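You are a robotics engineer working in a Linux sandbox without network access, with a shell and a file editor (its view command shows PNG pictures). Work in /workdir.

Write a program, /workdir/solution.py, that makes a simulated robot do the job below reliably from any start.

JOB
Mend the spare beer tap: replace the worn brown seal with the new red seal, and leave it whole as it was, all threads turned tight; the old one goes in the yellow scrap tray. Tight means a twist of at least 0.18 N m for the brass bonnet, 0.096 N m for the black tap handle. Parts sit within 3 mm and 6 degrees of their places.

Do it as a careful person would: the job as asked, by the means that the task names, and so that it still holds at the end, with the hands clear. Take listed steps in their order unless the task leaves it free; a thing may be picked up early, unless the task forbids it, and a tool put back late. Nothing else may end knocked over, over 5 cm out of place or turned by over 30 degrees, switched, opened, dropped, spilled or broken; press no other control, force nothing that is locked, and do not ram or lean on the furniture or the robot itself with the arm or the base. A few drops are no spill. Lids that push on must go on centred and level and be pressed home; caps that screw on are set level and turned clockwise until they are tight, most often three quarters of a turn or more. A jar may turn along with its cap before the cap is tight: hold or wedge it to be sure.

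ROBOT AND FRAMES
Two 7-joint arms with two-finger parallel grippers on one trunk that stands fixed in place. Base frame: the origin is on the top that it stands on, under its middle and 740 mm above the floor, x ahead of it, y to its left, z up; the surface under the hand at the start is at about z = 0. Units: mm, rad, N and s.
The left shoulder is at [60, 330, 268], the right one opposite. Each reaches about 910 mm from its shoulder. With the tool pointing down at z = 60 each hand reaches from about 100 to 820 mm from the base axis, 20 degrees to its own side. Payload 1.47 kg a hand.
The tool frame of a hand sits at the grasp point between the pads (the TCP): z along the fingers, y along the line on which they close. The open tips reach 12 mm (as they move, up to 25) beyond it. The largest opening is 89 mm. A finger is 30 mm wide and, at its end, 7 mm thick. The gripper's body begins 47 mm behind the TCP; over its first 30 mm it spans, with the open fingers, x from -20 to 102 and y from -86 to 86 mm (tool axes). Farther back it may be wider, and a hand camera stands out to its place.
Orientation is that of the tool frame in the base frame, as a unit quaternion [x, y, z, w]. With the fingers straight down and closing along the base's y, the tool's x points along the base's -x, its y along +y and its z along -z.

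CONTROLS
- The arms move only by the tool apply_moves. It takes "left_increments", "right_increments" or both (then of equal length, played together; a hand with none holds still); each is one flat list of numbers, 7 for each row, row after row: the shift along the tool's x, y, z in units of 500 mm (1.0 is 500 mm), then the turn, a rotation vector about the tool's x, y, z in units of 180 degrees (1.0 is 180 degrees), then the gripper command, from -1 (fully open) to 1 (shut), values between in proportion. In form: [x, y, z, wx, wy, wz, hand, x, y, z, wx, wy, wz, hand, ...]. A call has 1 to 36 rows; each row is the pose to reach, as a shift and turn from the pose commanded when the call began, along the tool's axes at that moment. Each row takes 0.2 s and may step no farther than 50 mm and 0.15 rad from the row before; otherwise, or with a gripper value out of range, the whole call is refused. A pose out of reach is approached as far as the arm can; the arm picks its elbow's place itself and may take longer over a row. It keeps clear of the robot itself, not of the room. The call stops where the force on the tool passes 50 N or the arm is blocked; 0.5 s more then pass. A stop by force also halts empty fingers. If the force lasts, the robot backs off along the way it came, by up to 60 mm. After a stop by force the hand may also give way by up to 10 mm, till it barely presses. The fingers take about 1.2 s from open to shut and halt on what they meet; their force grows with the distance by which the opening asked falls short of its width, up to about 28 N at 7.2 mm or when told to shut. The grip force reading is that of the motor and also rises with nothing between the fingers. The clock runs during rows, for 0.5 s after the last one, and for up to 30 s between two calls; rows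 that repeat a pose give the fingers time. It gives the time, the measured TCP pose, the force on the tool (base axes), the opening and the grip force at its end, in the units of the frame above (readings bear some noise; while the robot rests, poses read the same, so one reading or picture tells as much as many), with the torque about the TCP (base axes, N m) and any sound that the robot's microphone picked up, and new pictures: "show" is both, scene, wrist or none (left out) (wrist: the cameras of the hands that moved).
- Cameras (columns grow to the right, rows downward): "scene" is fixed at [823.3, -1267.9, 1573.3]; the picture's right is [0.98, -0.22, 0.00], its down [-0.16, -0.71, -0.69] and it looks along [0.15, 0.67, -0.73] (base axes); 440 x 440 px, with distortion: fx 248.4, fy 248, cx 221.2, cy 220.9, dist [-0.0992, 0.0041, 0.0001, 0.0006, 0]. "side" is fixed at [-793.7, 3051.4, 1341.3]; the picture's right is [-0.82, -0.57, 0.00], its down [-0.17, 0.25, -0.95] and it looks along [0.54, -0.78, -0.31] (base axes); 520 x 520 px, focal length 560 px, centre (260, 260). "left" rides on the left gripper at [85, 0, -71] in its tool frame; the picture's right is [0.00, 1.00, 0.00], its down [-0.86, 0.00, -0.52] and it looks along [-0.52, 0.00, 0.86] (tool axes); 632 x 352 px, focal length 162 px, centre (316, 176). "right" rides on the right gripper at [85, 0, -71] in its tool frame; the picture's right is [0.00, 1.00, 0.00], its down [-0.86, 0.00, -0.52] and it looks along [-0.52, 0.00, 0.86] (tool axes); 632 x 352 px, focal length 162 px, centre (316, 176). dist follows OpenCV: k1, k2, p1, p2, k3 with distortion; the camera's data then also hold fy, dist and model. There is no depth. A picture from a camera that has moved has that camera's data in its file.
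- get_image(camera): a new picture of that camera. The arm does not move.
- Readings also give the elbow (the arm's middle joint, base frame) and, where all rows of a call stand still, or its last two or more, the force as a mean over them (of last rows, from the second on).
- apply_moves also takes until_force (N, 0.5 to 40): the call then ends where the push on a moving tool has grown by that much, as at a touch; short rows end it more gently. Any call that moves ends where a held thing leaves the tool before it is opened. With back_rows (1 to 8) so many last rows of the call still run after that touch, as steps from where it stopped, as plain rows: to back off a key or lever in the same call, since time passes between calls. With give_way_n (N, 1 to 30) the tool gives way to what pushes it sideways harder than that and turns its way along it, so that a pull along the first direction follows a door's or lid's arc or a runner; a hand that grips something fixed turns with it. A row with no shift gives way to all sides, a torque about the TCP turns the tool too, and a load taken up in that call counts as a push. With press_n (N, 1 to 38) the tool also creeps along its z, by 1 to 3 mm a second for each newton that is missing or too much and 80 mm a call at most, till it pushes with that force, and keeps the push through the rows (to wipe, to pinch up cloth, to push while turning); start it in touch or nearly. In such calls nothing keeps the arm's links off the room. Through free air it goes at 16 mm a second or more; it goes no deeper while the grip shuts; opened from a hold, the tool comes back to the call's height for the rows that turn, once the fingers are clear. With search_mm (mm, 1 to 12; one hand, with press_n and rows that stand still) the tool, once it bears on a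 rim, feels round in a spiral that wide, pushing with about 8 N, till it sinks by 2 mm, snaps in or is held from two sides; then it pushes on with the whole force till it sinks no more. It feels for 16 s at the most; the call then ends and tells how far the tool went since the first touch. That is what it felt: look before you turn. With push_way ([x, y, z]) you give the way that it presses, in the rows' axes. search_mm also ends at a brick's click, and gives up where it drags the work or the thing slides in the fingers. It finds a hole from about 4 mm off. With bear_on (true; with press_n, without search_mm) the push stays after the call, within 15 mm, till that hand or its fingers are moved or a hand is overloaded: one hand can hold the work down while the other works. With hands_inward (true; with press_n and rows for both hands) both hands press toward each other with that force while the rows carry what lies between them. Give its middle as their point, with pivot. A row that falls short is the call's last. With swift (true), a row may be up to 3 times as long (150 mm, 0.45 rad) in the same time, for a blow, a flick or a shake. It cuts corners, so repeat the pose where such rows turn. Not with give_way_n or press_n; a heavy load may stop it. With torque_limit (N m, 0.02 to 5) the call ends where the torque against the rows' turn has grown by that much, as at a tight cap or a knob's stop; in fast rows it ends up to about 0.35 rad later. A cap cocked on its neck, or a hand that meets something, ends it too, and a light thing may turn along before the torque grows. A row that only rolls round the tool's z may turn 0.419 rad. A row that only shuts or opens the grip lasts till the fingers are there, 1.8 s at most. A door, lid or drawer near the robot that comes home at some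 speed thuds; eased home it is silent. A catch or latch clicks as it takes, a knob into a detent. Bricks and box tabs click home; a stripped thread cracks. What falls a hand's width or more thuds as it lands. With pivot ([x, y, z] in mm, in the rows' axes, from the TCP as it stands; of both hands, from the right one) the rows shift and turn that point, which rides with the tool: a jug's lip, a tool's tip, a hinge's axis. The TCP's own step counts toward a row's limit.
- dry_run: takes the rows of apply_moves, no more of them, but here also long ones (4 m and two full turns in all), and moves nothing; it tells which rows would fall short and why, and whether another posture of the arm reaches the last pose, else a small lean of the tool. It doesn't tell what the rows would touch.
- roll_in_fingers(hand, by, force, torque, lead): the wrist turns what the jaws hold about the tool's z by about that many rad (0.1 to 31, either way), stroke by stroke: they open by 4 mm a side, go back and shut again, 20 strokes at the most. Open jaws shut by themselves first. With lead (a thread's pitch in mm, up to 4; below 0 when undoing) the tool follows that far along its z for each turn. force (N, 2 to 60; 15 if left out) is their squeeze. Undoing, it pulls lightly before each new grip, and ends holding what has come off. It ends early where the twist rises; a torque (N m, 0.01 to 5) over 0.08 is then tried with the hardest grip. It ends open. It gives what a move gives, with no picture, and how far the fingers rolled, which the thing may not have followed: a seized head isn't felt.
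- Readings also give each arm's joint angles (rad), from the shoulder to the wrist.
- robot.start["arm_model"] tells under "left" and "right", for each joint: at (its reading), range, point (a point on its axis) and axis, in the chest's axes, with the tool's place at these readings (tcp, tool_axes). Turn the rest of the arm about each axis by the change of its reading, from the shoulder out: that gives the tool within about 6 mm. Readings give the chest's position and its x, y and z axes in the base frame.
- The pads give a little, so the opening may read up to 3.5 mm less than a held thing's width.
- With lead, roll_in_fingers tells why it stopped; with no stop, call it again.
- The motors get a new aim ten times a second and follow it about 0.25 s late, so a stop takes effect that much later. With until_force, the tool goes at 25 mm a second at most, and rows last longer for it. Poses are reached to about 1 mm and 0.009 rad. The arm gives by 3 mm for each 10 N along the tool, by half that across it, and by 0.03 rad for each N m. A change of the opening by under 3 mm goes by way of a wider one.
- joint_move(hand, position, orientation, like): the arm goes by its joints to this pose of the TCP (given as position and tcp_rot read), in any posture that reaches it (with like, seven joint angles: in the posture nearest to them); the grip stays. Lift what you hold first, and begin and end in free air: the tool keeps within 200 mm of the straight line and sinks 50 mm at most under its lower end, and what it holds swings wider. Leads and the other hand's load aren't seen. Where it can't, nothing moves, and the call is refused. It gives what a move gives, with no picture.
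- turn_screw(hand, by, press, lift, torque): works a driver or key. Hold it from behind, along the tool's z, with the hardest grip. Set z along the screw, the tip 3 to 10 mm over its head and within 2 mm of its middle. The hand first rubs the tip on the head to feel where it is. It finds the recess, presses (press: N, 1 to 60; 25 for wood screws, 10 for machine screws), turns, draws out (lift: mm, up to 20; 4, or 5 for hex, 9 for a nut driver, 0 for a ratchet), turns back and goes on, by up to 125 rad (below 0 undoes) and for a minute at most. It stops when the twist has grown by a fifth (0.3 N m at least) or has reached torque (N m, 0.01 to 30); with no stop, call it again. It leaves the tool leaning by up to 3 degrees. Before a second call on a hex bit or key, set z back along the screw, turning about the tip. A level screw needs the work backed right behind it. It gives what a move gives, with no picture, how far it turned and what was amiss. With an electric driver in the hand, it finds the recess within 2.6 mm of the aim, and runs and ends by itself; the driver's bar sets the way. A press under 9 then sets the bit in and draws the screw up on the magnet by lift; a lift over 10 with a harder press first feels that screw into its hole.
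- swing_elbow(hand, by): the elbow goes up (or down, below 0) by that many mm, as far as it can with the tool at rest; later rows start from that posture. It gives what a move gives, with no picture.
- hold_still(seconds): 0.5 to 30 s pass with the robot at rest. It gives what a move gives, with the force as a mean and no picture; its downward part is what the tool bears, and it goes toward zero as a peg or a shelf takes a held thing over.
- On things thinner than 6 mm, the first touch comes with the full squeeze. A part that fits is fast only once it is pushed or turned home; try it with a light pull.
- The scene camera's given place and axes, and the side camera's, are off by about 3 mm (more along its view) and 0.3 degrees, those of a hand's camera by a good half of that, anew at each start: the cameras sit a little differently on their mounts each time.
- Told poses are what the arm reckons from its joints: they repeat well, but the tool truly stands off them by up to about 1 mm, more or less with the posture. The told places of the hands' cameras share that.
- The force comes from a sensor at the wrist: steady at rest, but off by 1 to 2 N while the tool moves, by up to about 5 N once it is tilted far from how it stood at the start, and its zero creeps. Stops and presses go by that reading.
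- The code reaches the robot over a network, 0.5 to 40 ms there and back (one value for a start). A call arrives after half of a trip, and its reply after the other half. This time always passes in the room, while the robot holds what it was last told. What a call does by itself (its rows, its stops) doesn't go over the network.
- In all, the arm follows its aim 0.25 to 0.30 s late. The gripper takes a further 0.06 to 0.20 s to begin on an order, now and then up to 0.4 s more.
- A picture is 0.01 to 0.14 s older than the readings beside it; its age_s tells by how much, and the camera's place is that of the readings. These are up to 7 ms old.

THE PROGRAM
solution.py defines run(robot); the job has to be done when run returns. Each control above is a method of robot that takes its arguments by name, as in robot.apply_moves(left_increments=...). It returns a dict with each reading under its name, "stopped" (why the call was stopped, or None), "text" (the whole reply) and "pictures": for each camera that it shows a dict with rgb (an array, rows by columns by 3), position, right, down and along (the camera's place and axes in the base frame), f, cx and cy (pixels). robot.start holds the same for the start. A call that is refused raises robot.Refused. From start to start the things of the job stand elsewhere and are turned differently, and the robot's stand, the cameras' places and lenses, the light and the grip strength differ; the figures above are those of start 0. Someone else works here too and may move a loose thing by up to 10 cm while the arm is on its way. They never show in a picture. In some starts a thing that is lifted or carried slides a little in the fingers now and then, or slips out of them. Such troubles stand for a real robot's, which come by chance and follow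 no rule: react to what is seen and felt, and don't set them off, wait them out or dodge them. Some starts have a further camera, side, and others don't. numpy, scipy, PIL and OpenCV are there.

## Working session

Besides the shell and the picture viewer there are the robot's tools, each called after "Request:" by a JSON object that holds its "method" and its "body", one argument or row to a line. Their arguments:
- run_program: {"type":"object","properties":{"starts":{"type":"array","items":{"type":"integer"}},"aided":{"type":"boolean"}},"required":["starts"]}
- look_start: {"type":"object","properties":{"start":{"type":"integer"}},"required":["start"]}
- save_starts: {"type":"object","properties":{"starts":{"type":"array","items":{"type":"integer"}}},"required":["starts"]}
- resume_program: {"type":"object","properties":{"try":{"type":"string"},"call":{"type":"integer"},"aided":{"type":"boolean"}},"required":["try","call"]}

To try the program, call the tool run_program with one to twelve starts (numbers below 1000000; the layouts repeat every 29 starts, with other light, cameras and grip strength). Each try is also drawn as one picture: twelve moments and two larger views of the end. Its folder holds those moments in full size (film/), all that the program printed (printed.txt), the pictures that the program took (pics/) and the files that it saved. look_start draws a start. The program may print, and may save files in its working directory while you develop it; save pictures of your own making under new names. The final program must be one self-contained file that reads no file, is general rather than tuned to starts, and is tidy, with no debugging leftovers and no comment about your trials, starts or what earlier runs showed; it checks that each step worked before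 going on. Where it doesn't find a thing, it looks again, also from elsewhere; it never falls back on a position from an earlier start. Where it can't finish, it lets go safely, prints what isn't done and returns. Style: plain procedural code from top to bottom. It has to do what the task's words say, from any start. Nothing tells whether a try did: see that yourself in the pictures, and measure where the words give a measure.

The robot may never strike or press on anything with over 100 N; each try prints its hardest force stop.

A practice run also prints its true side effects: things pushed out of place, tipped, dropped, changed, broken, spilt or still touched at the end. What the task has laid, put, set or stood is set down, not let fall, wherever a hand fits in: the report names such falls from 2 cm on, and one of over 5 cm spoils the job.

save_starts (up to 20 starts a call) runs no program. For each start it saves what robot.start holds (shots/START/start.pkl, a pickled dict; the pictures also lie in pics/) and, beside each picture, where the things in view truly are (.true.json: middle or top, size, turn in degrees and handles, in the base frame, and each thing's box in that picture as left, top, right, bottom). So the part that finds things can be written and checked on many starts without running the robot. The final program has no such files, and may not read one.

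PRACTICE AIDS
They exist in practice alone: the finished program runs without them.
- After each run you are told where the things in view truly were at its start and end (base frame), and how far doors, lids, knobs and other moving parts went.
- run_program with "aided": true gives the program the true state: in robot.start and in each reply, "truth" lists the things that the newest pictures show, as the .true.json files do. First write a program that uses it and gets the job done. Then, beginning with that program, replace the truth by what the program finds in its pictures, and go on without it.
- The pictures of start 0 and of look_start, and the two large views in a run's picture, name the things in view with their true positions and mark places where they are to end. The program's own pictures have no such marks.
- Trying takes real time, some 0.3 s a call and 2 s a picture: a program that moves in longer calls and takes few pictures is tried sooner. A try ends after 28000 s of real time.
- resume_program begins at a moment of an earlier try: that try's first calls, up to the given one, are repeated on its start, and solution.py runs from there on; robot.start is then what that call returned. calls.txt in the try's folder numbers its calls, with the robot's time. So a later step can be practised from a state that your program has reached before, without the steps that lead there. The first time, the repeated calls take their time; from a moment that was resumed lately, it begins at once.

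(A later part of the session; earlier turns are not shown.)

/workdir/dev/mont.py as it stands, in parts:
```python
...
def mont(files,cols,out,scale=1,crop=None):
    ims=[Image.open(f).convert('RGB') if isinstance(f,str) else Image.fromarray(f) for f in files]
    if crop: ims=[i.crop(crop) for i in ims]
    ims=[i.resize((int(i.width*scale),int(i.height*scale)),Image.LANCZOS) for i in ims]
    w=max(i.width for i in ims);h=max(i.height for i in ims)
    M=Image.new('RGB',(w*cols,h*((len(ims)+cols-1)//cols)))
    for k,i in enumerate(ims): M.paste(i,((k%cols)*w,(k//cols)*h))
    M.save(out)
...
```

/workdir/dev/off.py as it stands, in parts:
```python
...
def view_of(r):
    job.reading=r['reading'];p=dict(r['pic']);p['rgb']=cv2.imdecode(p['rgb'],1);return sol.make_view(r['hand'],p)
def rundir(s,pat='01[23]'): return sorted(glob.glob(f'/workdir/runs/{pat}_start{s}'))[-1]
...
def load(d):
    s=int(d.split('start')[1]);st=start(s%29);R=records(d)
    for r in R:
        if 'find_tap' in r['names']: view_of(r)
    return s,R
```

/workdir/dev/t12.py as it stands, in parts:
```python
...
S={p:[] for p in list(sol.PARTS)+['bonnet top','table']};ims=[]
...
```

```bash
cd /workdir && cat src/60_fit.py src/70_work.py
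```

```text
# ---------------------------------------------------------------- fitting a part's shape to a picture

def visible_edges(part, foot, upward, eye):
    """The curves that a part shows to an eye: its outline first, then the rim and the hole of its top."""
    shape = PARTS[part]
    heights, radii = np.array(shape["outline"], float).T
    level = (eye - foot) @ upward
    toward = eye - foot - level * upward
    distance = np.linalg.norm(toward)
    slopes = np.diff(radii) / np.diff(heights)
    grazing = np.arccos(np.clip((radii[:-1] + slopes * (level - heights[:-1])) / distance, -1, 1))
    half = np.c_[heights.repeat(2), radii.repeat(2), np.r_[0, grazing.repeat(2), np.pi]]
    paths = [np.r_[half[::-1] * [1, 1, -1], half]]
    if shape["bore"] and level > heights[-1]:
        top, bore = heights[-1], shape["bore"]
        paths += [np.array([(top, radii[-1], -grazing[-1]), (top, radii[-1], grazing[-1])]),
                  np.array([(top, bore, -np.pi), (top, bore, np.pi)])]
        through = np.arccos(min(top * distance / level / (2 * bore), 1))
        if through:
            paths.append(np.array([(0, bore, np.pi - through), (0, bore, np.pi + through)]))
    frame = np.array([toward / distance, np.cross(upward, toward) / distance, upward])
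    curves = []
    for path in paths:
        steps = np.diff(path, axis=0)
        along = np.r_[0, np.cumsum(np.hypot(steps[:, 0], steps[:, 1]) + path[1:, 1] * np.abs(steps[:, 2]))]
        stations = np.linspace(0, along[-1], int(along[-1]) + 2)
        height, radius, angle = (np.interp(stations, along, values) for values in path.T)
        curves.append(foot + np.c_[radius * np.cos(angle), radius * np.sin(angle), height] @ frame)
    return curves


def edge_match(view, part, foot, upward, shifts):
    """For each shift of a part, how sharply the picture's colour changes across the part's edges."""
    curves = visible_edges(part, foot, upward, view.position)
    points = np.concatenate(curves)
    normals = np.concatenate([np.gradient(project(view, curve), axis=0)[:, ::-1] * [1, -1] for curve in curves])
    normals /= np.linalg.norm(normals, axis=1, keepdims=True) + 1e-9
    shown = marked(view.free, project(view, points))
    if not shown.any():
        return np.zeros(len(shifts))
    pixels = project(view, points[shown] + shifts[:, None])
    sides = [cv2.remap(view.tones, (pixels + side * normals[shown]).astype(np.float32), None,
                       cv2.INTER_CUBIC, borderMode=cv2.BORDER_REPLICATE) for side in (0.7, -0.7)]
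    return (np.linalg.norm((sides[0] - sides[1]) @ MIX, axis=-1) ** POW).mean(axis=1)


MIX = np.eye(3)
POW = 0.5


def best_shift(match, directions, span):
    """The shift along two directions, within span, for which match is greatest, and that match."""
    best = np.zeros(3)
    for reach, step in ((span, 0.5), (0.5, 0.1)):
        ticks = np.arange(-reach, reach + step / 2, step)
        shifts = best + np.array(np.meshgrid(ticks, ticks)).reshape(2, -1).T @ directions
        scores = match(shifts)
        best = shifts[scores.argmax()]
    return best, scores.max()


# ---------------------------------------------------------------- parts on the table

def set_down(hand, part, foot, position, rotation):
    """Lower the held part till it stands at foot and let go. Returns whether it got there."""
    if not approach(hand, position, rotation, 16):
        return False
    if not move(hand, position + 6 * rotation.apply(UP), pace=1.2, until_force=2.5):
        return False
    release(hand)
    job.places[part] = foot
    move(hand, job.aims[hand][0] - 50 * rotation.apply(UP), pace=12)
    look(hand)
    return True


def stand_on_table(part):
    """Stand the part that the working hand holds on a free spot."""
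    hand = job.hand
    room = room_finder(part)
    for _, spot in zip(range(6), free_spots(part, [hand])):
        for _, (_, position, rotation) in zip(range(2), ways_to_reach([hand], part, spot, room, leans=[0.0])):
            if set_down(hand, part, spot, position, rotation):
                return
    raise Unfinished(f"there is no free spot for the {part}")


def pick_up(part):
    """Take a part from the table, so that the working hand holds it upright and centred."""
    shape = PARTS[part]
    for _ in range(6):
        foot = job.places[part]
        for hand, position, rotation in ways_to_reach(sorted(HANDS, key=lambda hand: hand != job.hand), part, foot,
                                                      room_finder(part, foot)):
            set_jaws(hand, shape["width"] + FINGER_ROOM)
            if approach(hand, position, rotation, 60):
                break
        else:
            raise Unfinished(f"the {part} is out of reach")
        job.places[part] = locate(look(hand), part, foot)
        if apart(job.places[part], foot) > 10:
            continue
        position = grip_position(part, job.places[part], rotation)
        fingers = rotation.apply(UP)
        clear = shape["height"] - shape["grip"] + FINGER_REACH + 6
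        move(hand, position - clear * fingers, pace=8, rest=1)
        job.places[part] = locate(look(hand), part, foot)
        if apart(job.places[part], foot) > 10:
            continue
        position = grip_position(part, job.places[part], rotation)
        move(hand, position - clear * fingers)
        if move(hand, position, pace=2, rest=1, until_force=2.5):
            rise(hand, 0.8)
        if not shut_on(hand, shape["width"]):
            release(hand)
            continue
        hold(hand, part)
        move(hand, position - 30 * fingers, pace=8)
        look(hand)
        if hand == job.hand and fingers[2] < -0.99:
            return
        lean = np.arcsin(rotation.as_matrix()[2, 0]) * -1
        room = room_finder(part)
        for _, spot in zip(range(12), free_spots(part, {hand, job.hand})):
            way = next(ways_to_reach([hand], part, spot, room, leans=[lean]), None)
            if way and set_down(hand, part, spot, *way[1:]):
                break
        else:
            raise Unfinished(f"there is no free spot for the {part}")
    raise Setback(f"the {part} could not be picked up")


def lay_in_tray(part):
    hand = job.hand
    for _ in range(4):
        job.tray = search("scrap tray", spot_tray, job.tray)
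        for _, position, rotation in ways_to_reach([hand], part, job.tray + 30 * UP, room_finder(part)):
            if set_down(hand, part, job.tray, position - 30 * UP, rotation):
                return
    raise Unfinished("the scrap tray is out of reach")


# ---------------------------------------------------------------- parts on the tap

def go_over_tap(height, turn=0.0):
    """Bring the working hand down the stem's axis to a height, turned clockwise from the wrist's middle."""
    hand = job.hand
    if not travel(hand, at_height(job.axis, height), pointing(easy_yaw(hand, job.axis))):
        raise Unfinished("the tap is out of reach")
    if turn:
        move(hand, roll=turn, roll_pace=0.3)
    move_to_height(hand, height, pace=25, rest=1)


def side_on_turn():
    """The least turn from the wrist's middle at which the fingers stand to either side of the tap's body."""
    turn = easy_yaw(job.hand, job.axis) - np.arctan2(job.to_column[1], job.to_column[0])
    return (turn + np.pi / 2) % np.pi - np.pi / 2


def lower_round(part, turn=0.0):
    """Lower the open fingers round a part on the tap."""
    shape = PARTS[part]
    withdraw(job.hand)
    set_jaws(job.hand, shape["width"] + FINGER_ROOM)
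    go_over_tap(shape["seat"] + shape["height"] + FINGER_REACH + 25, turn)
    look(job.hand)
    if move_to_height(job.hand, shape["seat"] + shape["grip"], pace=4, rest=1, until_force=4):
        raise Setback(f"the fingers met something on their way round the {part}")


def feel_axis(part):
    """Find the stem's axis exactly: gripping a screwed-on part draws the hand to its middle."""
    hand = job.hand
    closings, offsets = [], []
    for roll in (0, np.pi / 2, -np.pi, np.pi / 2):
        if roll:
            move(hand, roll=roll, roll_pace=0.4)
        if not shut_on(hand, PARTS[part]["width"]):
            release(hand)
            raise Setback(f"the {part} is not where it was seen")
        position, rotation = measured(hand)
        closings.append(rotation.apply([0, 1, 0])[:2])
        offsets.append(closings[-1] @ position[:2])
        release(hand)
        job.axis = job.axis + np.linalg.lstsq(closings, offsets - np.dot(closings, job.axis), rcond=0.1)[0]
        move(hand, at_height(job.axis, job.aims[hand][0][2]))


def comes_away(hand):
    """Pull lightly at what the hand grips. If it is fast, ease off again."""
    before = tcp_height(hand)
    rise(hand, 3.0, pace=1.5, rest=1)
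    if tcp_height(hand) - before > 1.6:
        return True
    rise(hand, -3.0)
    return False


def grip_anew(part, roll):
    """Open, roll the wrist and grip the part on the tap again."""
    hand = job.hand
    if job.grips[hand] == 1:
        release(hand)
    move(hand, roll=roll, roll_pace=0.4)
    if not shut_on(hand, PARTS[part]["width"]):
        release(hand)
        raise Setback(f"the fingers missed the {part}")


def unscrew(part):
    hand = job.hand
    lower_round(part)
    feel_axis(part)
    for stroke in range(9):
        grip_anew(part, STROKE if stroke else STROKE / 2)
        rise(hand, PITCH * STROKE / (2 * np.pi), roll=-STROKE)
        if comes_away(hand):
            return
    release(hand)
    raise Unfinished(f"the {part} does not come off")


def take_off(part):
    """Take the topmost part off the tap."""
    hand, shape = job.hand, PARTS[part]
    if "twist" in shape:
        unscrew(part)
    else:
        lower_round(part, side_on_turn())
        if not shut_on(hand, shape["width"]):
            release(hand)
            raise Setback(f"the fingers missed the {part}")
    hold(hand, part)
    job.on_tap.remove(part)
    for _ in range(4):
        if not move_to_height(hand, STEM_TOP + shape["grip"] + 12, pace=3, until_force=10):
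            look(hand)
            return
    raise Unfinished(f"the {part} sticks on the stem")


def lower_onto_stem(part, height):
    """Lower the held part over the stem till its foot rests at this height, feeling round where it catches."""
    hand = job.hand
    goal = height + PARTS[part]["grip"]
    start, rotation = job.aims[hand]
    nudges = [(0, 0), (0, 0), (1.2, 0), (-1.2, 0), (0, 1.2), (0, -1.2), (2.4, 0), (-2.4, 0),
              (1.5, 1.2), (-1.5, -1.2), (1.5, -1.2), (-1.5, 1.2)]
    for nudge in nudges:
        move(hand, at_height(start + rotation.apply([*nudge, 0]), job.aims[hand][0][2]))
        move_to_height(hand, goal - 3, pace=1.5, until_force=4)
        if tcp_height(hand) < goal + 1.5:
            return
        rise(hand, 1.5)
    raise Setback(f"the {part} does not go down the stem")


def tighten(part):
    """Turn a seated part in small steps till the wrist, at rest, feels the thread bear the twist."""
    hand, shape = job.hand, PARTS[part]
    zero = job.reading[hand + "_moment"][2]
    shut_on(hand, shape["width"])
    borne = 0.0
    for _ in range(40):
        move(hand, roll=0.04 if borne < 0.6 * shape["twist"] else 0.015)
        borne = job.reading[hand + "_moment"][2] - zero
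        if borne > shape["twist"]:
            break
    look(hand)
    for _ in range(3):
        job.reading = job.robot.hold_still(seconds=0.5)
    release(hand)


def screw_on(part):
    hand, shape = job.hand, PARTS[part]
    lead = PITCH * STROKE / (2 * np.pi)
    rise(hand, -1.2)
    for stroke in range(7):
        seated = rise(hand, -lead, roll=STROKE, torque_limit=0.4 * shape["twist"])
        if stroke == 0:
            rise(hand, 1.2)
            if comes_away(hand):
                raise Setback(f"the {part}'s thread did not take")
            job.held[hand] = None
            job.on_tap.append(part)
        if seated:
            break
        release(hand)
        move(hand, at_height(job.axis, job.aims[hand][0][2]))
        grip_anew(part, -STROKE)
    release(hand)
    lower_round(part)
    tighten(part)


def put_on(part):
    """Put the held part on the tap."""
    hand, shape = job.hand, PARTS[part]
    threaded = "twist" in shape
    go_over_tap(STEM_TOP + shape["grip"] + 25, -STROKE / 2 if threaded else side_on_turn())
    look(hand)
    move_to_height(hand, STEM_TOP + shape["grip"] + 5, pace=4, until_force=3)
    lower_onto_stem(part, shape["seat"] + THREAD_LENGTH * threaded)
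    if threaded:
        screw_on(part)
    else:
        release(hand)
        job.on_tap.append(part)
    rise(hand, 45, pace=12)
    look(hand)


# ---------------------------------------------------------------- the job

def carry_out(part, deliver):
    """Get a part into the working hand and deliver it, trying again after a setback."""
    for _ in range(1):
        try:
            if part in job.on_tap:
                take_off(part)
            else:
                pick_up(part)
            return deliver(part)
        except Setback as setback:
            print(f"Trying again: {setback}.")
    raise Unfinished(f"too many tries with the {part}")


def begin(robot):
    job.robot, job.reading = robot, robot.start
    job.arms = {hand: {key: np.array(value) for key, value in robot.start["arm_model"][hand].items()}
                for hand in HANDS}
    job.chest = np.array(robot.start["chest position"], float)
    job.aims = {hand: measured(hand) for hand in HANDS}
    job.grips = {hand: float(np.clip(1 - 2 * opening(hand) / FULL_OPENING, -1, 1)) for hand in HANDS}
    job.held = {hand: None for hand in HANDS}
    job.aside = set()
    job.camera_shifts = {hand: np.zeros(3) for hand in HANDS}
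    job.table_colours = {}
    job.heights = np.full((len(MAP_X), len(MAP_Y)), TALLEST)
    job.on_tap = ["worn seal", "washer", "bonnet", "handle"]
    job.places = {}


def run(robot):
    begin(robot)
    steps = [("handle", stand_on_table), ("bonnet", stand_on_table), ("washer", stand_on_table),
             ("worn seal", lay_in_tray), ("new seal", put_on), ("washer", put_on), ("bonnet", put_on),
             ("handle", put_on)]
    try:
        views = find_tap()
        job.tray = search("scrap tray", spot_tray, job.axis, views)
        job.places["new seal"] = search("new seal", lambda view: spot_part(view, "new seal", job.axis), job.axis, views)
        for part, deliver in steps:
            carry_out(part, deliver)
    except (Unfinished, Setback) as reason:
        print(f"Not finished: {reason}.")
        job.held[job.hand] = None
        list(look_round(job.hand, measured(job.hand)[0]))
    withdraw(job.hand)
```

```bash
cd /workdir && cat dev/trace.py dev/aid.py dev/off.py dev/an.py dev/mont.py dev/t8.py dev/t9.py dev/t12.py
```

```text
# ======== development wrapper ========
import sys as _sys, pickle as _pk, time as _time
_NAMES={'new red seal':'new seal','worn brown seal':'worn seal','white lever washer':'washer','brass bonnet':'bonnet','black tap handle':'handle','scrap tray':'tray'}
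_D={'n':0,'truth':{},'pics':[]}
def _where():
    f=_sys._getframe(2);names=[];part=None
    while f and f.f_code.co_name!='run':
        names.append(f.f_code.co_name)
        if part is None and isinstance(f.f_locals.get('part'),str):part=f.f_locals['part']
        f=f.f_back
    return [n for n in names[::-1] if n not in('move','carry_out','rise','move_to_height','<listcomp>','<lambda>','<genexpr>')],part
class _Spy:
    def __init__(s,r): s._r=r;s.start=r.start;s.Refused=r.Refused;s.log=open('trace.txt','w')
    def __getattr__(s,name):
        fn=getattr(s._r,name)
        def w(**k):
            names,part=_where();tag=f"{part}:{'/'.join(names[-3:])}"
            try: r=fn(**k)
            except s.Refused as e:
                print('  REFUSED',name,tag,str(e)[:200],file=s.log,flush=True);raise
            _D['n']+=1
            h=k.get('hand') or k.get('camera') or ('left' if 'left_increments' in k else 'right' if 'right_increments' in k else _D.get('h','right'));_D['h']=h
            if name=='get_image':
                T={_NAMES[t['name']]:t for t in r.get('truth') or [] if t['name'] in _NAMES};_D['truth'].update(T)
                p=dict(r['pictures'][h]);p['rgb']=cv2.imencode('.png',p['rgb'])[1]
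                _pk.dump(dict(n=_D['n'],names=names,part=part,hand=h,pic=p,truth=T,reading={a:b for a,b in job.reading.items() if a not in('pictures','truth','arm_model')},held=job.held[h],axis=getattr(job,'axis',None),places=_pk.loads(_pk.dumps(job.places)),shift=job.camera_shifts.get(h)),s.__dict__.setdefault('pf',None) or s.__dict__.__setitem__('pf',open('views.pkl','wb')) or s.pf);s.pf.flush()
                t=T.get(part);extra=''
                if t:
                    P,R=measured(h);extra=f"true {t['centre']} yaw {t['yaw']} tilt {t['tilt']} in tool {np.round(R.inv().apply(np.array(t['centre'])-P),1)}"
                print(_D['n'],'PIC',h[0],tag,extra,file=s.log,flush=True)
            elif name=='dry_run': print(_D['n'],'DRY',tag,r['text'][:150].replace('\n',' | '),file=s.log,flush=True)
            else:
                e=(Rotation.from_quat(r[h+'_tcp_rot'])*Rotation.from_quat([0,1,0,0]).inv()).as_euler('xyz',degrees=True)
                ex=[x for x in r['text'].split('\n') if not x.startswith(('time','left_','right_','chest','head pan','left joints','right joints','stop'))]
                st=(r['stopped'] or '');st='TOUCH' if 'as much as was asked' in st else 'TORQUE' if 'torque grew' in st else st
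                print(_D['n'],r['time'],h[0],tag,r[h+'_position'],f"e {e[1]:.1f} {e[2]:.1f}",'F',r[h+'_wrist_force'],'Mz',r[h+'_moment'][2],'op',r[h+'_opening'],r[h+'_finger_force'],st,ex or '',file=s.log,flush=True)
            return r
        return w
_run=run
def run(robot):
    np.set_printoptions(suppress=True,precision=2)
    spy=_Spy(robot);_D['spy']=spy
    import builtins
    def _p(*a,**k):
        builtins.print(*a,**k)
        if 'file' not in k: builtins.print('#####',*a,file=spy.log,flush=True)
    globals()['print']=_p
    t=_time.process_time()
    _run(spy)
    print('cpu',round(_time.process_time()-t),file=spy.log,flush=True)
def locate(view,part,near):
    t=_D['truth'][part];return at_height(t['centre'],0)
_stand=stand_on_table
def stand_on_table(part):
    _stand(part);hand=job.hand;spot=job.places[part];room=room_finder(part,spot);sh=PARTS[part]
    low=sh['height']+FINGER_REACH+6
    for turn in (-2.1,0,2.1):
        R=pointing(easy_yaw(hand,spot)+turn)
        if room_for_hand(room,hand_points(40),at_height(spot,low),R)>8 and approach(hand,at_height(spot,low),R,45):
            calib(hand,part);move_to_height(hand,low,pace=8,rest=1);calib(hand,part)
def calib(hand,part): look(hand)
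import sys,glob,pickle,json,time,types
import numpy as np,cv2
sys.path.insert(0,'/workdir/dev')
from mont import mont
sol=types.ModuleType('sol')
exec(compile(''.join(open(f).read() for f in sorted(glob.glob('/workdir/src/*.py'))),'sol','exec'),sol.__dict__)
job=sol.job
np.set_printoptions(suppress=True,precision=2,linewidth=200)
def truth(s):
    th={}
    for f in glob.glob(f'/workdir/shots/{s}/pics/*.true.json'):
        for t in json.load(open(f))['things']: th[t['name']]=t
    return th
def start(s):
    st=pickle.load(open(f'/workdir/shots/{s}/start.pkl','rb'));sol.begin(types.SimpleNamespace(start=st));return st
def records(d):
    out=[]
    with open(d+'/views.pkl','rb') as f:
        while True:
            try: r=pickle.load(f)
            except Exception: break
            out.append(r)
    return out
def view_of(r):
    job.reading=r['reading'];p=dict(r['pic']);p['rgb']=cv2.imdecode(p['rgb'],1);return sol.make_view(r['hand'],p)
def rundir(s,pat='01[23]'): return sorted(glob.glob(f'/workdir/runs/{pat}_start{s}'))[-1]
def mapped(s,pat='01[23]'):
    st=start(s%29);R=records(rundir(s,pat));V=[sol.make_view(h,st['pictures'][h]) for h in sol.HANDS]
    V+=[view_of(r) for r in R if 'find_tap' in r['names']]
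    job.axis=np.array(truth(s%29)['brass bonnet']['centre'][:2]);job.to_column=np.array([1.,0]);job.hand=R[-1]['hand']
    for v in V: sol.add_to_map(v)
    return R,V
def mapim(z=3):
    im=cv2.applyColorMap((np.sqrt(job.heights/270)*255).astype(np.uint8),cv2.COLORMAP_TURBO)
    i,j=sol.cell_of(job.axis);im[i,j]=255
    for p in job.places.values(): im[sol.cell_of(p)]=(255,0,255)
    j=max(j,100)
    return cv2.resize(im[:150,j-100:j+100,::-1][::-1,::-1].copy(),None,fx=z,fy=z,interpolation=0)
def draw(v,part,foot,up=None,size=(90,120),z=6):
    up=sol.UP if up is None else up
    c=np.rint(sol.project(v,foot+up*sol.PARTS[part]['height']/2)).astype(int);o=c-np.array(size)//2
    im=cv2.getRectSubPix(v.rgb,size,(float(o[0]+(size[0]-1)/2),float(o[1]+(size[1]-1)/2)));im=cv2.resize(im,None,fx=z,fy=z,interpolation=cv2.INTER_CUBIC)
    for cu in sol.visible_edges(part,foot,up,v.position):
        P=sol.project(v,cu)[::2];fr=sol.marked(v.free,P)
        for p,f in zip((P-o+.5)*z-.5,fr): cv2.circle(im,tuple(np.rint(p).astype(int).tolist()),1 if z>4 else 0,(0,255,0) if f else (0,120,255),-1)
    return im
def allruns(pat='01[234]_*'): return sorted(glob.glob('/workdir/runs/'+pat),key=lambda d:(d.split('_')[0],int(d.split('start')[1])))
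def load(d):
    s=int(d.split('start')[1]);st=start(s%29);R=records(d)
    for r in R:
        if 'find_tap' in r['names']: view_of(r)
    return s,R
from off import *
import re
from scipy.spatial.transform import Rotation
for d in sorted(sum([glob.glob(f'/workdir/runs/{a}') for a in sys.argv[1:]],[]),key=lambda d:(d.split('_')[0],int(d.split('start')[1]))):
    R=records(d);out=[];last={}
    for r in R:
        h=r['hand'];P=np.array(r['reading'][h+'_position']);Q=Rotation.from_quat(r['reading'][h+'_tcp_rot'])
        for n,t in r['truth'].items():
            c=np.array(t.get('centre',t.get('top')))
            if n==r['held']:
                sh=sol.PARTS[n];e=Q.inv().apply(c-P)-[0,0,sh['grip']-sh['height']/2]
                if np.abs(e).max()>1.6 or t['tilt']>1: out.append(f"#{r['n']} {n} inhand {np.round(e,1)} tilt {t['tilt']}")
                last.pop(n,None)
            else:
                if n in last and np.linalg.norm(c-last[n])>3: out.append(f"#{r['n']} {n} MOVED {last[n]}->{c} during {r['part']}:{r['names'][-2]}")
                last[n]=c
        last.pop(r['held'],None)
    print(d.split('/')[-1],R[-1]['hand'],*out,sep='\n   ' if out else ' ')
import sys
from PIL import Image
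def mont(files,cols,out,scale=1,crop=None):
    ims=[Image.open(f).convert('RGB') if isinstance(f,str) else Image.fromarray(f) for f in files]
    if crop: ims=[i.crop(crop) for i in ims]
    ims=[i.resize((int(i.width*scale),int(i.height*scale)),Image.LANCZOS) for i in ims]
    w=max(i.width for i in ims);h=max(i.height for i in ims)
    M=Image.new('RGB',(w*cols,h*((len(ims)+cols-1)//cols)))
    for k,i in enumerate(ims): M.paste(i,((k%cols)*w,(k//cols)*h))
    M.save(out)
if __name__=='__main__':
    out=sys.argv[1];cols=int(sys.argv[2]);scale=float(sys.argv[3]);crop=None if sys.argv[4]=='-' else tuple(map(int,sys.argv[4].split(',')))
    mont(sys.argv[5:],cols,out,scale,crop)
from off import *
from scipy import optimize
from types import SimpleNamespace
XY=np.eye(3)[:2]
D=[]
for d in allruns():
    s,R=load(d);V={}
    for part in('washer','bonnet','handle'):
        rs=[r for r in R if r['part']==part and r['names'][-2]=='calib' and part in r['truth']]
        if len(rs)<6: continue
        c=np.array([r['truth'][part]['centre'] for r in rs])
        if np.ptp(c,axis=0).max()>0 or sol.apart(c[0],rs[0]['reading'][rs[0]['hand']+'_position'])>5: continue
        vs=[]
        for r in rs:
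            v=view_of(r);o=np.array([256,70])
            v=SimpleNamespace(tones=v.tones[70:230,256:376].copy(),free=v.free[70:230,256:376].copy(),rgb=v.rgb[70:230,256:376].copy(),centre=v.centre-o,focal=v.focal,axes=v.axes,position=v.position,p0=v.position,R=v.tool[1].as_matrix(),P=v.tool[0]);vs.append(v)
        V[part]=[vs,sol.at_height(c[0],0),c[0]]
    D.append(dict(s=s,V=V,shift=np.zeros(3)))
def fitrun(e):
    for it in range(3):
        A=[];b=[];parts=list(e['V'])
        for k,p in enumerate(parts):
            vs,foot,_=e['V'][p]
            for v in vs:
                v.position=v.p0+v.R@e['shift']
                sh,sc=sol.best_shift(lambda S:sol.edge_match(v,p,foot,sol.UP,S),XY,4 if it==0 else 1.5)
                ray=foot+sol.UP*sol.PARTS[p]['height']*0.7-v.position
                J=(np.eye(3)-np.outer(ray/ray[2],sol.UP))[:2]@v.R
                row=np.zeros((2,3+2*len(parts)));row[:,:3]=-J;row[:,3+2*k:5+2*k]=np.eye(2);A.append(row);b.append(sh[:2]);v.res=v.R.T@sh
        if it==2: break
        x=np.linalg.lstsq(np.concatenate(A),np.concatenate(b),rcond=None)[0];e['shift']=e['shift']+x[:3]
        for k,p in enumerate(parts): e['V'][p][1]=e['V'][p][1]+np.r_[x[3+2*k:5+2*k],0]
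def report():
    for p in('washer','bonnet','handle'):
        for k,n in((0,'far'),(1,'near')):
            r=np.array([v.res for e in D if p in e['V'] for v in e['V'][p][0][k::2]]);print(p,n,len(r),r.mean(0)[:2],r.std(0)[:2],np.abs(r).max(0)[:2])
    S=np.array([e['shift'] for e in D]);print('shift',S.mean(0),S.std(0))
def total(p): return -np.mean([sol.edge_match(v,p,e['V'][p][1],sol.UP,np.zeros((1,3)))[0] for e in D if p in e['V'] for v in e['V'][p][0]])
def setp(p,x):
    S=sol.PARTS[p]
    if p=='washer': S['outline']=[(0,x[0]),(8,x[0])];S['bore']=x[1]
    if p=='bonnet': S['outline']=[(0,x[0]),(x[1],x[2]),(x[5],x[3])];S['bore']=x[4]
    if p=='handle': S['outline']=[(x[6],x[0]),(x[8],x[1]),(57,x[2]),(74,x[3]),(86,x[4]),(x[7],x[5])]
X=dict(washer=[11,5.7],bonnet=[16.5,20,16.5,13.5,6,27],handle=[8.6,8.8,12.4,13.3,12.6,11.3,14,94,27])
D=[e for e in D if e['V']]
for it in (2,):
    for e in D: fitrun(e)
    report()
    if it==2: break
    for p in X:
        def f(x): setp(p,x);return total(p)
        x0=np.array(X[p],float)
        r=optimize.minimize(f,x0,method='Nelder-Mead',options=dict(initial_simplex=np.r_[[x0],x0+0.4*np.eye(len(x0))],maxfev=200,xatol=0.03,fatol=1e-3));X[p]=r.x;setp(p,r.x);print(p,r.x,r.fun,flush=True)
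pickle.dump(D,open('/tmp/D.pkl','wb'))
for e in D: print(e['s'],e['shift'],[np.round((V[1]-V[2])[:2],1).tolist() for V in e['V'].values()])
from off import *
from scipy.spatial.transform import Rotation
XY=np.eye(3)[:2];D={e['s']:e for e in pickle.load(open('/tmp/D.pkl','rb'))};E=[];CAL={}
for d in allruns():
    s,R=load(d)
    a=[r for r in R if r['part']=='bonnet' and r['names'][-2]=='lower_round'][:1];b=[r for r in R if r['part']=='bonnet' and r['names'][-2]=='tighten'][:1]
    if not b or s not in D: continue
    axis=sol.at_height(b[0]['axis'],101);A=[];B=[]
    for r in a+b:
        v=view_of(r);sh,sc=sol.best_shift(lambda S:sol.edge_match(v,'bonnet',axis,sol.UP,S),XY,7)
        ray=axis+sol.UP*22-v.position;A.append((np.eye(3)-np.outer(ray/ray[2],sol.UP))[:2]@v.tool[1].as_matrix());B.append(-sh[:2])
    x=np.linalg.lstsq(np.concatenate(A+[0.15*np.eye(3)]),np.concatenate(B+[np.zeros(3)]),rcond=None)[0];CAL[s]=x
    e=x-D[s]['shift'];eff=[e[0]+e[2]*85/(71+z) for z in(0,22,36,60)]
    print(s,x,D[s]['shift'],np.array(eff),round(e[1],2));E.append(eff+[e[1]])
print(np.mean(E,0),np.std(E,0))
from off import *
S={p:[] for p in list(sol.PARTS)+['bonnet top','table']};ims=[]
D={e['s']:e for e in pickle.load(open('/tmp/D.pkl','rb'))}
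for d in allruns():
    s,R=load(d)
    if s not in D: continue
    for p in sol.PARTS:
        rs=[r for r in R if r['part']==p and r['names'][-2] in('set_down','pick_up') and not r['held'] and p in r['truth'] and r['hand']==R[0]['hand']][:1]
        for r in rs:
            job.camera_shifts[r['hand']]=D[s]['shift'];v=view_of(r);t=r['truth'][p];foot=sol.at_height(t['centre'],t['foot_top_z'][0])
            sh,_=sol.best_shift(lambda S:sol.edge_match(v,p,foot,sol.UP,S),np.eye(3)[:2],2);foot=foot+sh
            o=sol.project(v,sol.visible_edges(p,foot,sol.UP,v.position)[0]);m=np.zeros(v.free.shape,np.uint8);cv2.fillPoly(m,[np.rint(o).astype(np.int32)],1)
            inn=sol.ndimage.binary_erosion(m,iterations=2);out=sol.ndimage.binary_dilation(m,iterations=9)&~sol.ndimage.binary_dilation(m,iterations=2)&v.free
            C=np.dstack([v.light,v.red,v.blue]);S[p].append(C[inn])
            if p!='worn seal': S['table'].append(C[out])
            if p=='bonnet':
                a=np.linspace(0,6.28,40);px=np.rint(sol.project(v,foot+np.c_[10*np.cos(a),10*np.sin(a),0*a+27.5])).astype(int);S['bonnet top'].append(C[px[:,1],px[:,0]])
import matplotlib;matplotlib.use('Agg');import matplotlib.pyplot as plt
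f,ax=plt.subplots(1,2,figsize=(16,8));rng=np.random.default_rng(0)
for p,c in zip(S,['k','orange','c','brown','r','m','g']):
    X=np.concatenate(S[p]);X=X[rng.permutation(len(X))[:2500]];ax[0].plot(X[:,1],X[:,2],'.',ms=2,c=c,label=p);ax[1].plot(X[:,1],X[:,0],'.',ms=2,c=c)
ax[0].legend();ax[0].grid();ax[1].grid();ax[0].set_title('red/blue');ax[1].set_title('red/light');plt.tight_layout();plt.savefig('/workdir/view/a.png',dpi=90)
```

```bash
cd /workdir/dev && python3 - <<'E'
s=open('t12.py').read()
s=s[:s.index('import matplotlib')]
s+='''
rng=np.random.default_rng(0)
im=np.full((600,1200,3),255,np.uint8)
def px(r,y,k):
    if k==0: return (int((r+0.3)/1.3*600),int((0.5-y)/1.3*600))
    return (600+int((r+0.3)/1.3*600),int((0.6-y)/2.6*600))
for r in np.arange(-0.3,1,0.1):
    for k in(0,1):
        cv2.line(im,px(r,9,k),px(r,-9,k),(220,220,220));cv2.putText(im,f'{r:.1f}',(px(r,0,k)[0]-10,595),0,0.35,0)
for y in np.arange(-2,.6,0.1):
    for k in(0,1):
        cv2.line(im,px(-.3,y,k),px(1,y,k),(220,220,220));cv2.putText(im,f'{y:.1f}',px(-.3,y,k),0,0.35,0)
for p,c in zip(S,[(0,0,0),(255,150,0),(0,200,200),(130,70,20),(255,0,0),(255,0,255),(0,170,0)]):
    X=np.concatenate(S[p]);print(p,len(S[p]));print(np.percentile(X,[2,10,50,90,98],axis=0).T);M=np.array([np.median(x,0) for x in S[p]]);print(' medians',M.min(0),M.max(0))
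    X=X[rng.permutation(len(X))[:2500]]
    for x in X:
        cv2.circle(im,px(x[1],x[2],0),1,c,-1);cv2.circle(im,px(x[1],x[0],1),1,c,-1)
cv2.imwrite('/workdir/view/a.png',im[...,::-1])
'''
open('t12.py','w').write(s)
E
python3 t12.py
```

```text
handle 25
[[-1.71 -1.53 -1.21 -0.87 -0.17]
 [-0.25 -0.21 -0.03  0.03  0.06]
 [-0.12 -0.06  0.1   0.38  0.41]]
 medians [-1.36 -0.07  0.01] [-1.11 -0.    0.19]
bonnet 24
[[-1.3  -0.89 -0.41 -0.01  0.15]
 [ 0.03  0.06  0.17  0.28  0.34]
 [-0.97 -0.84 -0.47 -0.26 -0.2 ]]
 medians [-0.58  0.12 -0.57] [-0.23  0.2  -0.41]
washer 24
[[-1.85 -0.9   0.33  0.46  0.52]
 [-0.22 -0.21 -0.19 -0.12 -0.02]
 [ 0.06  0.22  0.32  0.34  0.36]]
 medians [ 0.27 -0.21  0.29] [ 0.44 -0.16  0.35]
worn seal 22
[[-2.12 -1.86 -0.92 -0.71 -0.64]
 [-0.02  0.    0.04  0.12  0.21]
 [-0.43 -0.12  0.15  0.21  0.24]]
 medians [-1.01  0.02  0.07] [-0.8   0.06  0.19]
new seal 20
[[-2.55 -2.26 -1.03 -0.78 -0.64]
 [ 0.56  0.72  0.89  1.12  1.34]
 [-0.04  0.12  0.25  0.31  0.34]]
 medians [-1.42  0.75  0.21] [-0.74  0.97  0.29]
bonnet top 24
[[-0.43 -0.38 -0.17  0.06  0.18]
 [ 0.03  0.05  0.07  0.1   0.1 ]
 [-0.38 -0.35 -0.31 -0.27 -0.25]]
 medians [-0.42  0.04 -0.35] [ 0.16  0.1  -0.26]
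table 93
[[-0.58 -0.39 -0.09  0.09  0.17]
 [-0.04 -0.03  0.    0.04  0.06]
 [-0.08 -0.05  0.    0.04  0.07]]
 medians [-0.34 -0.02 -0.05] [0.11 0.03 0.05]
```

View /workdir/view/a.png

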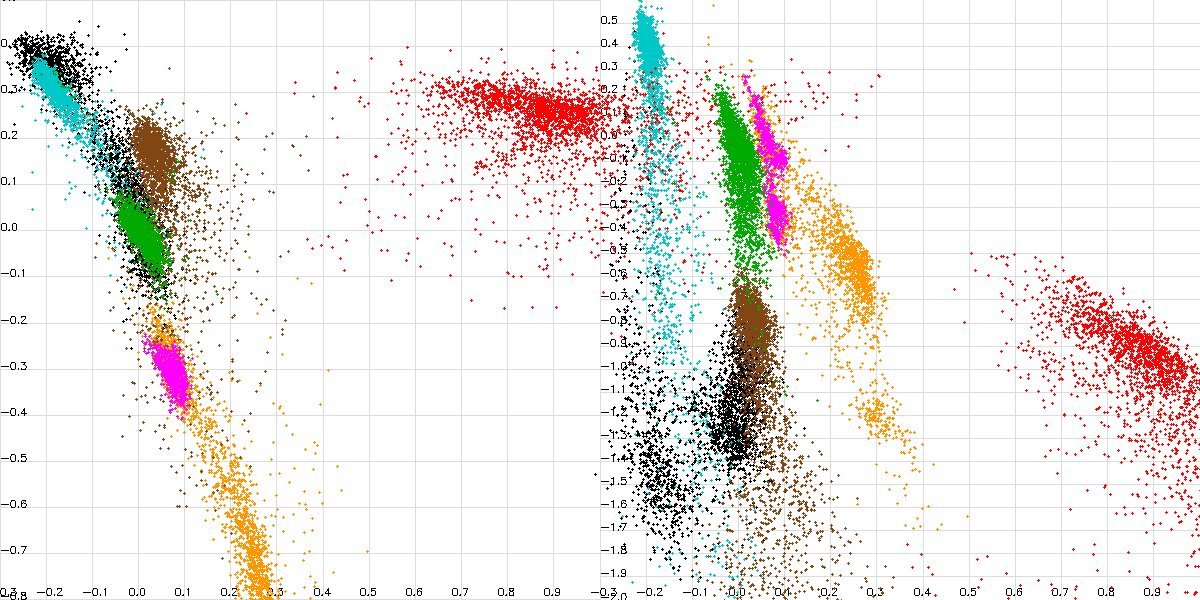

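```bash
cd /workdir/dev && python3 - <<'E'
from off import *
s,R=load(rundir(4))
for r in R: print(r['n'],r['part'],'/'.join(r['names'][-3:]),r['held'],np.round(r['reading'][r['hand']+'_position']),end=' | ')
sel=[r for r in R if 'find_tap' in r['names']][1:3]+[r for r in R if r['names'][-2]=='pick_up' and not r['held']]
ims=[view_of(r).rgb for r in sel]
print(len(ims))
mont([ims[i] for i in (0,1,2,6,7,-2)],2,'/workdir/view/a.png')
E
```

```text
3 None find_tap/look_round/look None [280. -15. 310.] | 5 None find_tap/look_round/look None [280. -15. 310.] | 7 None find_tap/look_round/look None [280. -15. 310.] | 9 None find_tap/look_round/look None [280. -15. 310.] | 13 handle unscrew/lower_round/look None [282. -10. 284.] | 53 handle take_off/look handle [280. -10. 237.] | 62 handle stand_on_table/set_down/look None [420. 150. 128.] | 68 handle stand_on_table/calib/look None [420. 150. 172.] | 70 handle stand_on_table/calib/look None [420. 150. 127.] | 76 handle stand_on_table/calib/look None [420. 149. 171.] | 78 handle stand_on_table/calib/look None [420. 150. 127.] | 84 handle stand_on_table/calib/look None [420. 149. 172.] | 86 handle stand_on_table/calib/look None [420. 150. 127.] | 91 bonnet unscrew/lower_round/look None [280. -11. 178.] | 131 bonnet take_off/look bonnet [280. -10. 189.] | 140 bonnet stand_on_table/set_down/look None [279. 170.  80.] | 146 bonnet stand_on_table/calib/look None [279. 169. 102.] | 148 bonnet stand_on_table/calib/look None [279. 170.  58.] | 154 bonnet stand_on_table/calib/look None [279. 170. 103.] | 156 bonnet stand_on_table/calib/look None [279. 169.  58.] | 162 bonnet stand_on_table/calib/look None [280. 170. 103.] | 164 bonnet stand_on_table/calib/look None [280. 170.  58.] | 170 washer take_off/lower_round/look None [280. -10. 174.]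 | 174 washer take_off/look washer [280. -10. 186.] | 183 washer stand_on_table/set_down/look None [ 320. -130.   77.] | 189 worn seal take_off/lower_round/look None [279. -10. 166.] | 193 worn seal take_off/look worn seal [280. -10. 185.] | 196 worn seal fresh_views/look_round/look worn seal [170.  11. 310.] | 198 worn seal fresh_views/look_round/look worn seal [169.  10. 310.] | 200 worn seal fresh_views/look_round/look worn seal [170.  11. 310.] | 208 worn seal lay_in_tray/set_down/look None [168.   9.  80.] | 215 new seal pick_up/look None [280.  54.  86.] | 217 new seal pick_up/look None [278.  55.  39.] | 222 new seal pick_up/look new seal [278.  55.  57.] | 227 new seal put_on/look new seal [279. -10. 198.] | 233 new seal put_on/look None [280. -10. 179.] | 240 washer pick_up/look None [ 320. -130.   86.] | 242 washer pick_up/look None [ 321. -130.   39.] | 247 washer pick_up/look washer [ 321. -130.   57.] | 252 washer put_on/look washer [279. -10. 198.] | 258 washer put_on/look None [280. -10. 188.] | 265 bonnet pick_up/look None [279. 170.  90.] | 272 bonnet pick_up/look None [334. 182.  90.] | 274 bonnet pick_up/look None [334. 182.  58.] | 279 bonnet pick_up/look bonnet [334. 182.  60.] | 284 bonnet put_on/look bonnet [280. -11. 202.] | 313 bonnet screw_on/lower_round/look None [279. -11. 178.] | 318 bonnet screw_on/tighten/look None [280. -11. 131.] | 324 bonnet screw_on/tighten/look None [280. -11. 131.] | 327 bonnet put_on/look None [280. -11. 176.] | 334 handle pick_up/look None [420. 150. 138.] | 336 handle pick_up/look None [420. 150. 127.] | 341 handle pick_up/look handle [420. 150. 109.] | 346 handle put_on/look handle [279. -10. 250.] | 375 handle screw_on/lower_round/look None [279. -11. 284.] | 380 handle screw_on/tighten/look None [280. -10. 216.]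 | 386 handle screw_on/tighten/look None [280. -10. 216.] | 389 handle put_on/look None [279. -10. 261.] | 11
```

View /workdir/view/a.png

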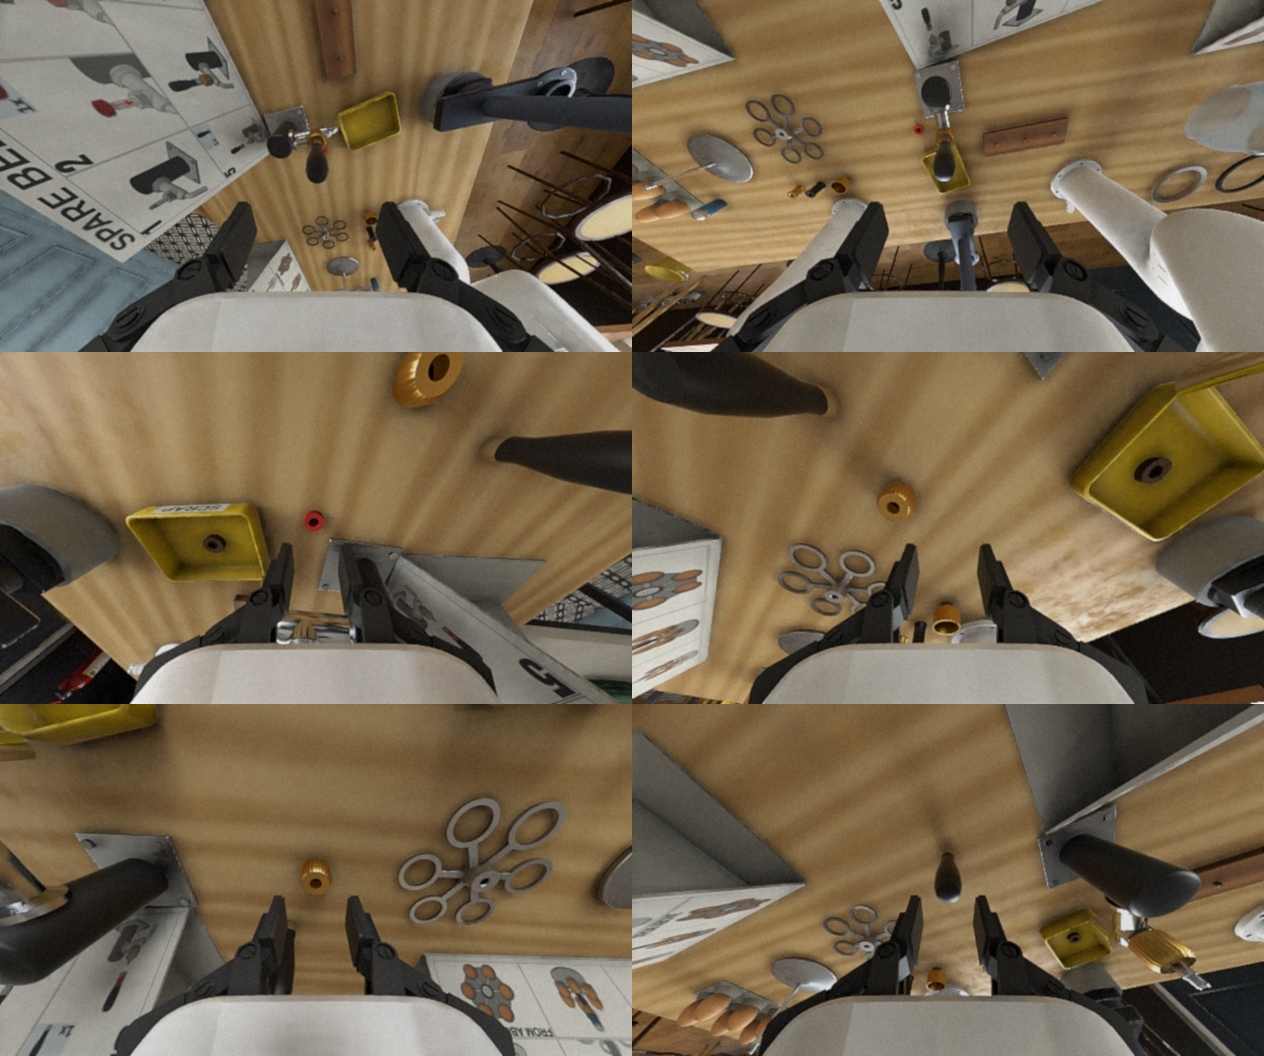

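```bash
cd /workdir && for s in 25 21 14; do d=$(ls -d runs/01[234]_start$s | tail -1); echo == $d; grep -n -B5 -A2 -m1 -E "would meet|left the tool" $d/trace.txt | cut -c1-330; done; d=$(ls -d runs/01[234]_start8 | tail -1); tail -12 $d/trace.txt | cut -c1-250
```

```text
== runs/014_start25
185-185 340.9 r worn seal:lay_in_tray/set_down [253.2, 267.4, 30.1] e 0.0 -107.8 F [-0.1, 0.4, 0.3] Mz 0.0 op 22.0 27.6 TOUCH 
186-186 342.1 r worn seal:set_down/release/set_jaws [253.2, 267.4, 30.1] e 0.0 -107.8 F [0.0, 0.2, 0.0] Mz -0.01 op 35.3 0.1  
187-187 343.6 r worn seal:lay_in_tray/set_down [253.4, 266.5, 79.9] e 0.0 -107.8 F [0.3, 0.0, -0.4] Mz 0.0 op 35.3 0.1  
188-188 PIC r worn seal:lay_in_tray/set_down/look true [253.0, 267.0, 8.0] yaw -53.0 tilt 0 in tool [ 0.3 -0.7 71.9]
189-189 344.8 r new seal:pick_up/set_jaws [253.3, 266.7, 79.8] e 0.0 -107.8 F [0.1, 0.0, -0.4] Mz 0.01 op 35.3 0.0  
190:190 346.1 r new seal:travel/swing_to/withdraw [253.0, 266.7, 195.8] e 0.0 -107.8 F [0.2, 0.1, 0.0] Mz 0.01 op 35.3 0.1  ['right hand out of reach, approached as far as the arm can: row 4 (row 4: the arm would meet the other arm; short by 4.0 mm and 0.0 rad)']
191-191 347.7 r new seal:travel/swing_to/withdraw [252.9, 267.0, 196.2] e 0.0 -107.8 F [0.1, 0.0, -0.3] Mz 0.01 op 35.3 0.0  
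192-##### Trying again: the right hand could not reach.
== runs/014_start21
130-130 235.7 r bonnet:take_off [329.6, -110.4, 189.1] e -0.1 1.6 F [0.1, 0.0, -1.0] Mz -0.02 op 33.5 27.5  
131-131 PIC r bonnet:take_off/look true [330.0, -110.0, 172.0] yaw -30.0 tilt 0 in tool [-0.4  0.4 17.1]
132-132 237.1 r bonnet:travel/swing_to/withdraw [330.2, -109.8, 290.1] e -0.1 1.6 F [0.0, 0.1, -0.7] Mz -0.02 op 4.8 1.0  
133-##### Trying again: the bonnet slipped out of the fingers.
134-##### Not finished: too many tries with the bonnet.
135:133 237.9 r None:look_round/travel/swing_to [330.4, -109.7, 290.1] e -0.1 1.5 F [0.0, 0.1, -0.2] Mz -0.02 op 0.0 15.5 stopped (right hand): the held thing left the tool; the commanded pose is now the measured one 
136-134 239.4 r None:look_round/travel/swing_to [330.4, -109.7, 290.1] e -0.1 1.5 F [0.1, 0.1, -0.6] Mz -0.03 op 0.0 15.1  
== runs/014_start14
324-323 534.5 l bonnet:pick_up [529.9, 270.1, 57.9] e -0.1 173.0 F [0.0, 0.2, 0.0] Mz -0.01 op 46.1 0.0  
325-324 538.1 l bonnet:pick_up [530.3, 270.1, 29.9] e -0.1 173.0 F [-0.1, 0.4, 0.5] Mz -0.01 op 46.1 0.1  
326-325 539.5 l bonnet:pick_up/shut_on/set_jaws [530.3, 270.2, 30.0] e 0.0 172.5 F [-0.1, 0.7, 0.0] Mz 0.0 op 32.8 27.9  
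327-326 540.9 l bonnet:pick_up [530.0, 270.3, 60.1] e -0.1 172.5 F [-0.2, 0.4, -1.0] Mz -0.01 op 32.8 27.8  
328-327 PIC l bonnet:pick_up/look true [530.0, 270.0, 44.0] yaw -139.0 tilt 0 in tool [ 0.1  0.3 16.1]
329:328 542.8 l bonnet:travel/swing_to/withdraw [532.0, 270.1, 227.2] e 0.9 172.5 F [0.6, 0.5, 3.3] Mz -0.03 op 0.0 21.9 stopped in row 8 (left hand): the held thing left the tool; the commanded pose is now the measured one 
330-329 544.4 l bonnet:travel/swing_to/withdraw [529.7, 270.5, 222.6] e 0.2 172.5 F [0.0, 0.3, -0.1] Mz -0.01 op 0.0 21.9  
331-##### Trying again: the bonnet slipped out of the fingers.
211 376.0 r worn seal:look_round/travel/swing_to [280.1, 89.9, 309.6] e -0.2 110.7 F [0.1, 0.3, -0.6] Mz 0.0 op 22.4 27.5  
212 PIC r worn seal:fresh_views/look_round/look true [280.0, 90.0, 287.0] yaw -164.0 tilt 0 in tool [-0.1  0.  22.6]
##### Not finished: the scrap tray is out of reach.
213 377.3 r None:look_round/travel/swing_to [280.1, 89.9, 309.6] e -0.2 110.7 F [0.2, 0.4, -0.2] Mz 0.0 op 22.4 28.2  
214 PIC r None:look_round/look 
215 379.8 r None:look_round/travel/swing_to [280.1, 89.9, 310.1] e 0.1 -163.7 F [0.0, 0.4, -0.1] Mz -0.01 op 20.8 27.8  
216 PIC r None:look_round/look 
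217 382.4 r None:look_round/travel/swing_to [280.1, 89.9, 309.8] e 0.2 -71.9 F [0.0, 0.4, -0.3] Mz 0.0 op 20.8 27.9  
218 PIC r None:look_round/look 
219 384.9 r None:look_round/travel/swing_to [280.0, 90.0, 309.6] e -0.1 14.1 F [-0.2, 0.5, -0.3] Mz 0.0 op 20.8 28.1  
220 PIC r None:look_round/look 
cpu 3
```

```bash
cd /workdir && d=$(ls -d runs/014_start* | head -1); echo $d; grep -E "put_on|screw_on|tighten" $d/trace.txt | grep -E "bonnet|handle" | cut -c1-175 | sed 's/put_on\///' | head -120
```

```text
runs/014_start14
```

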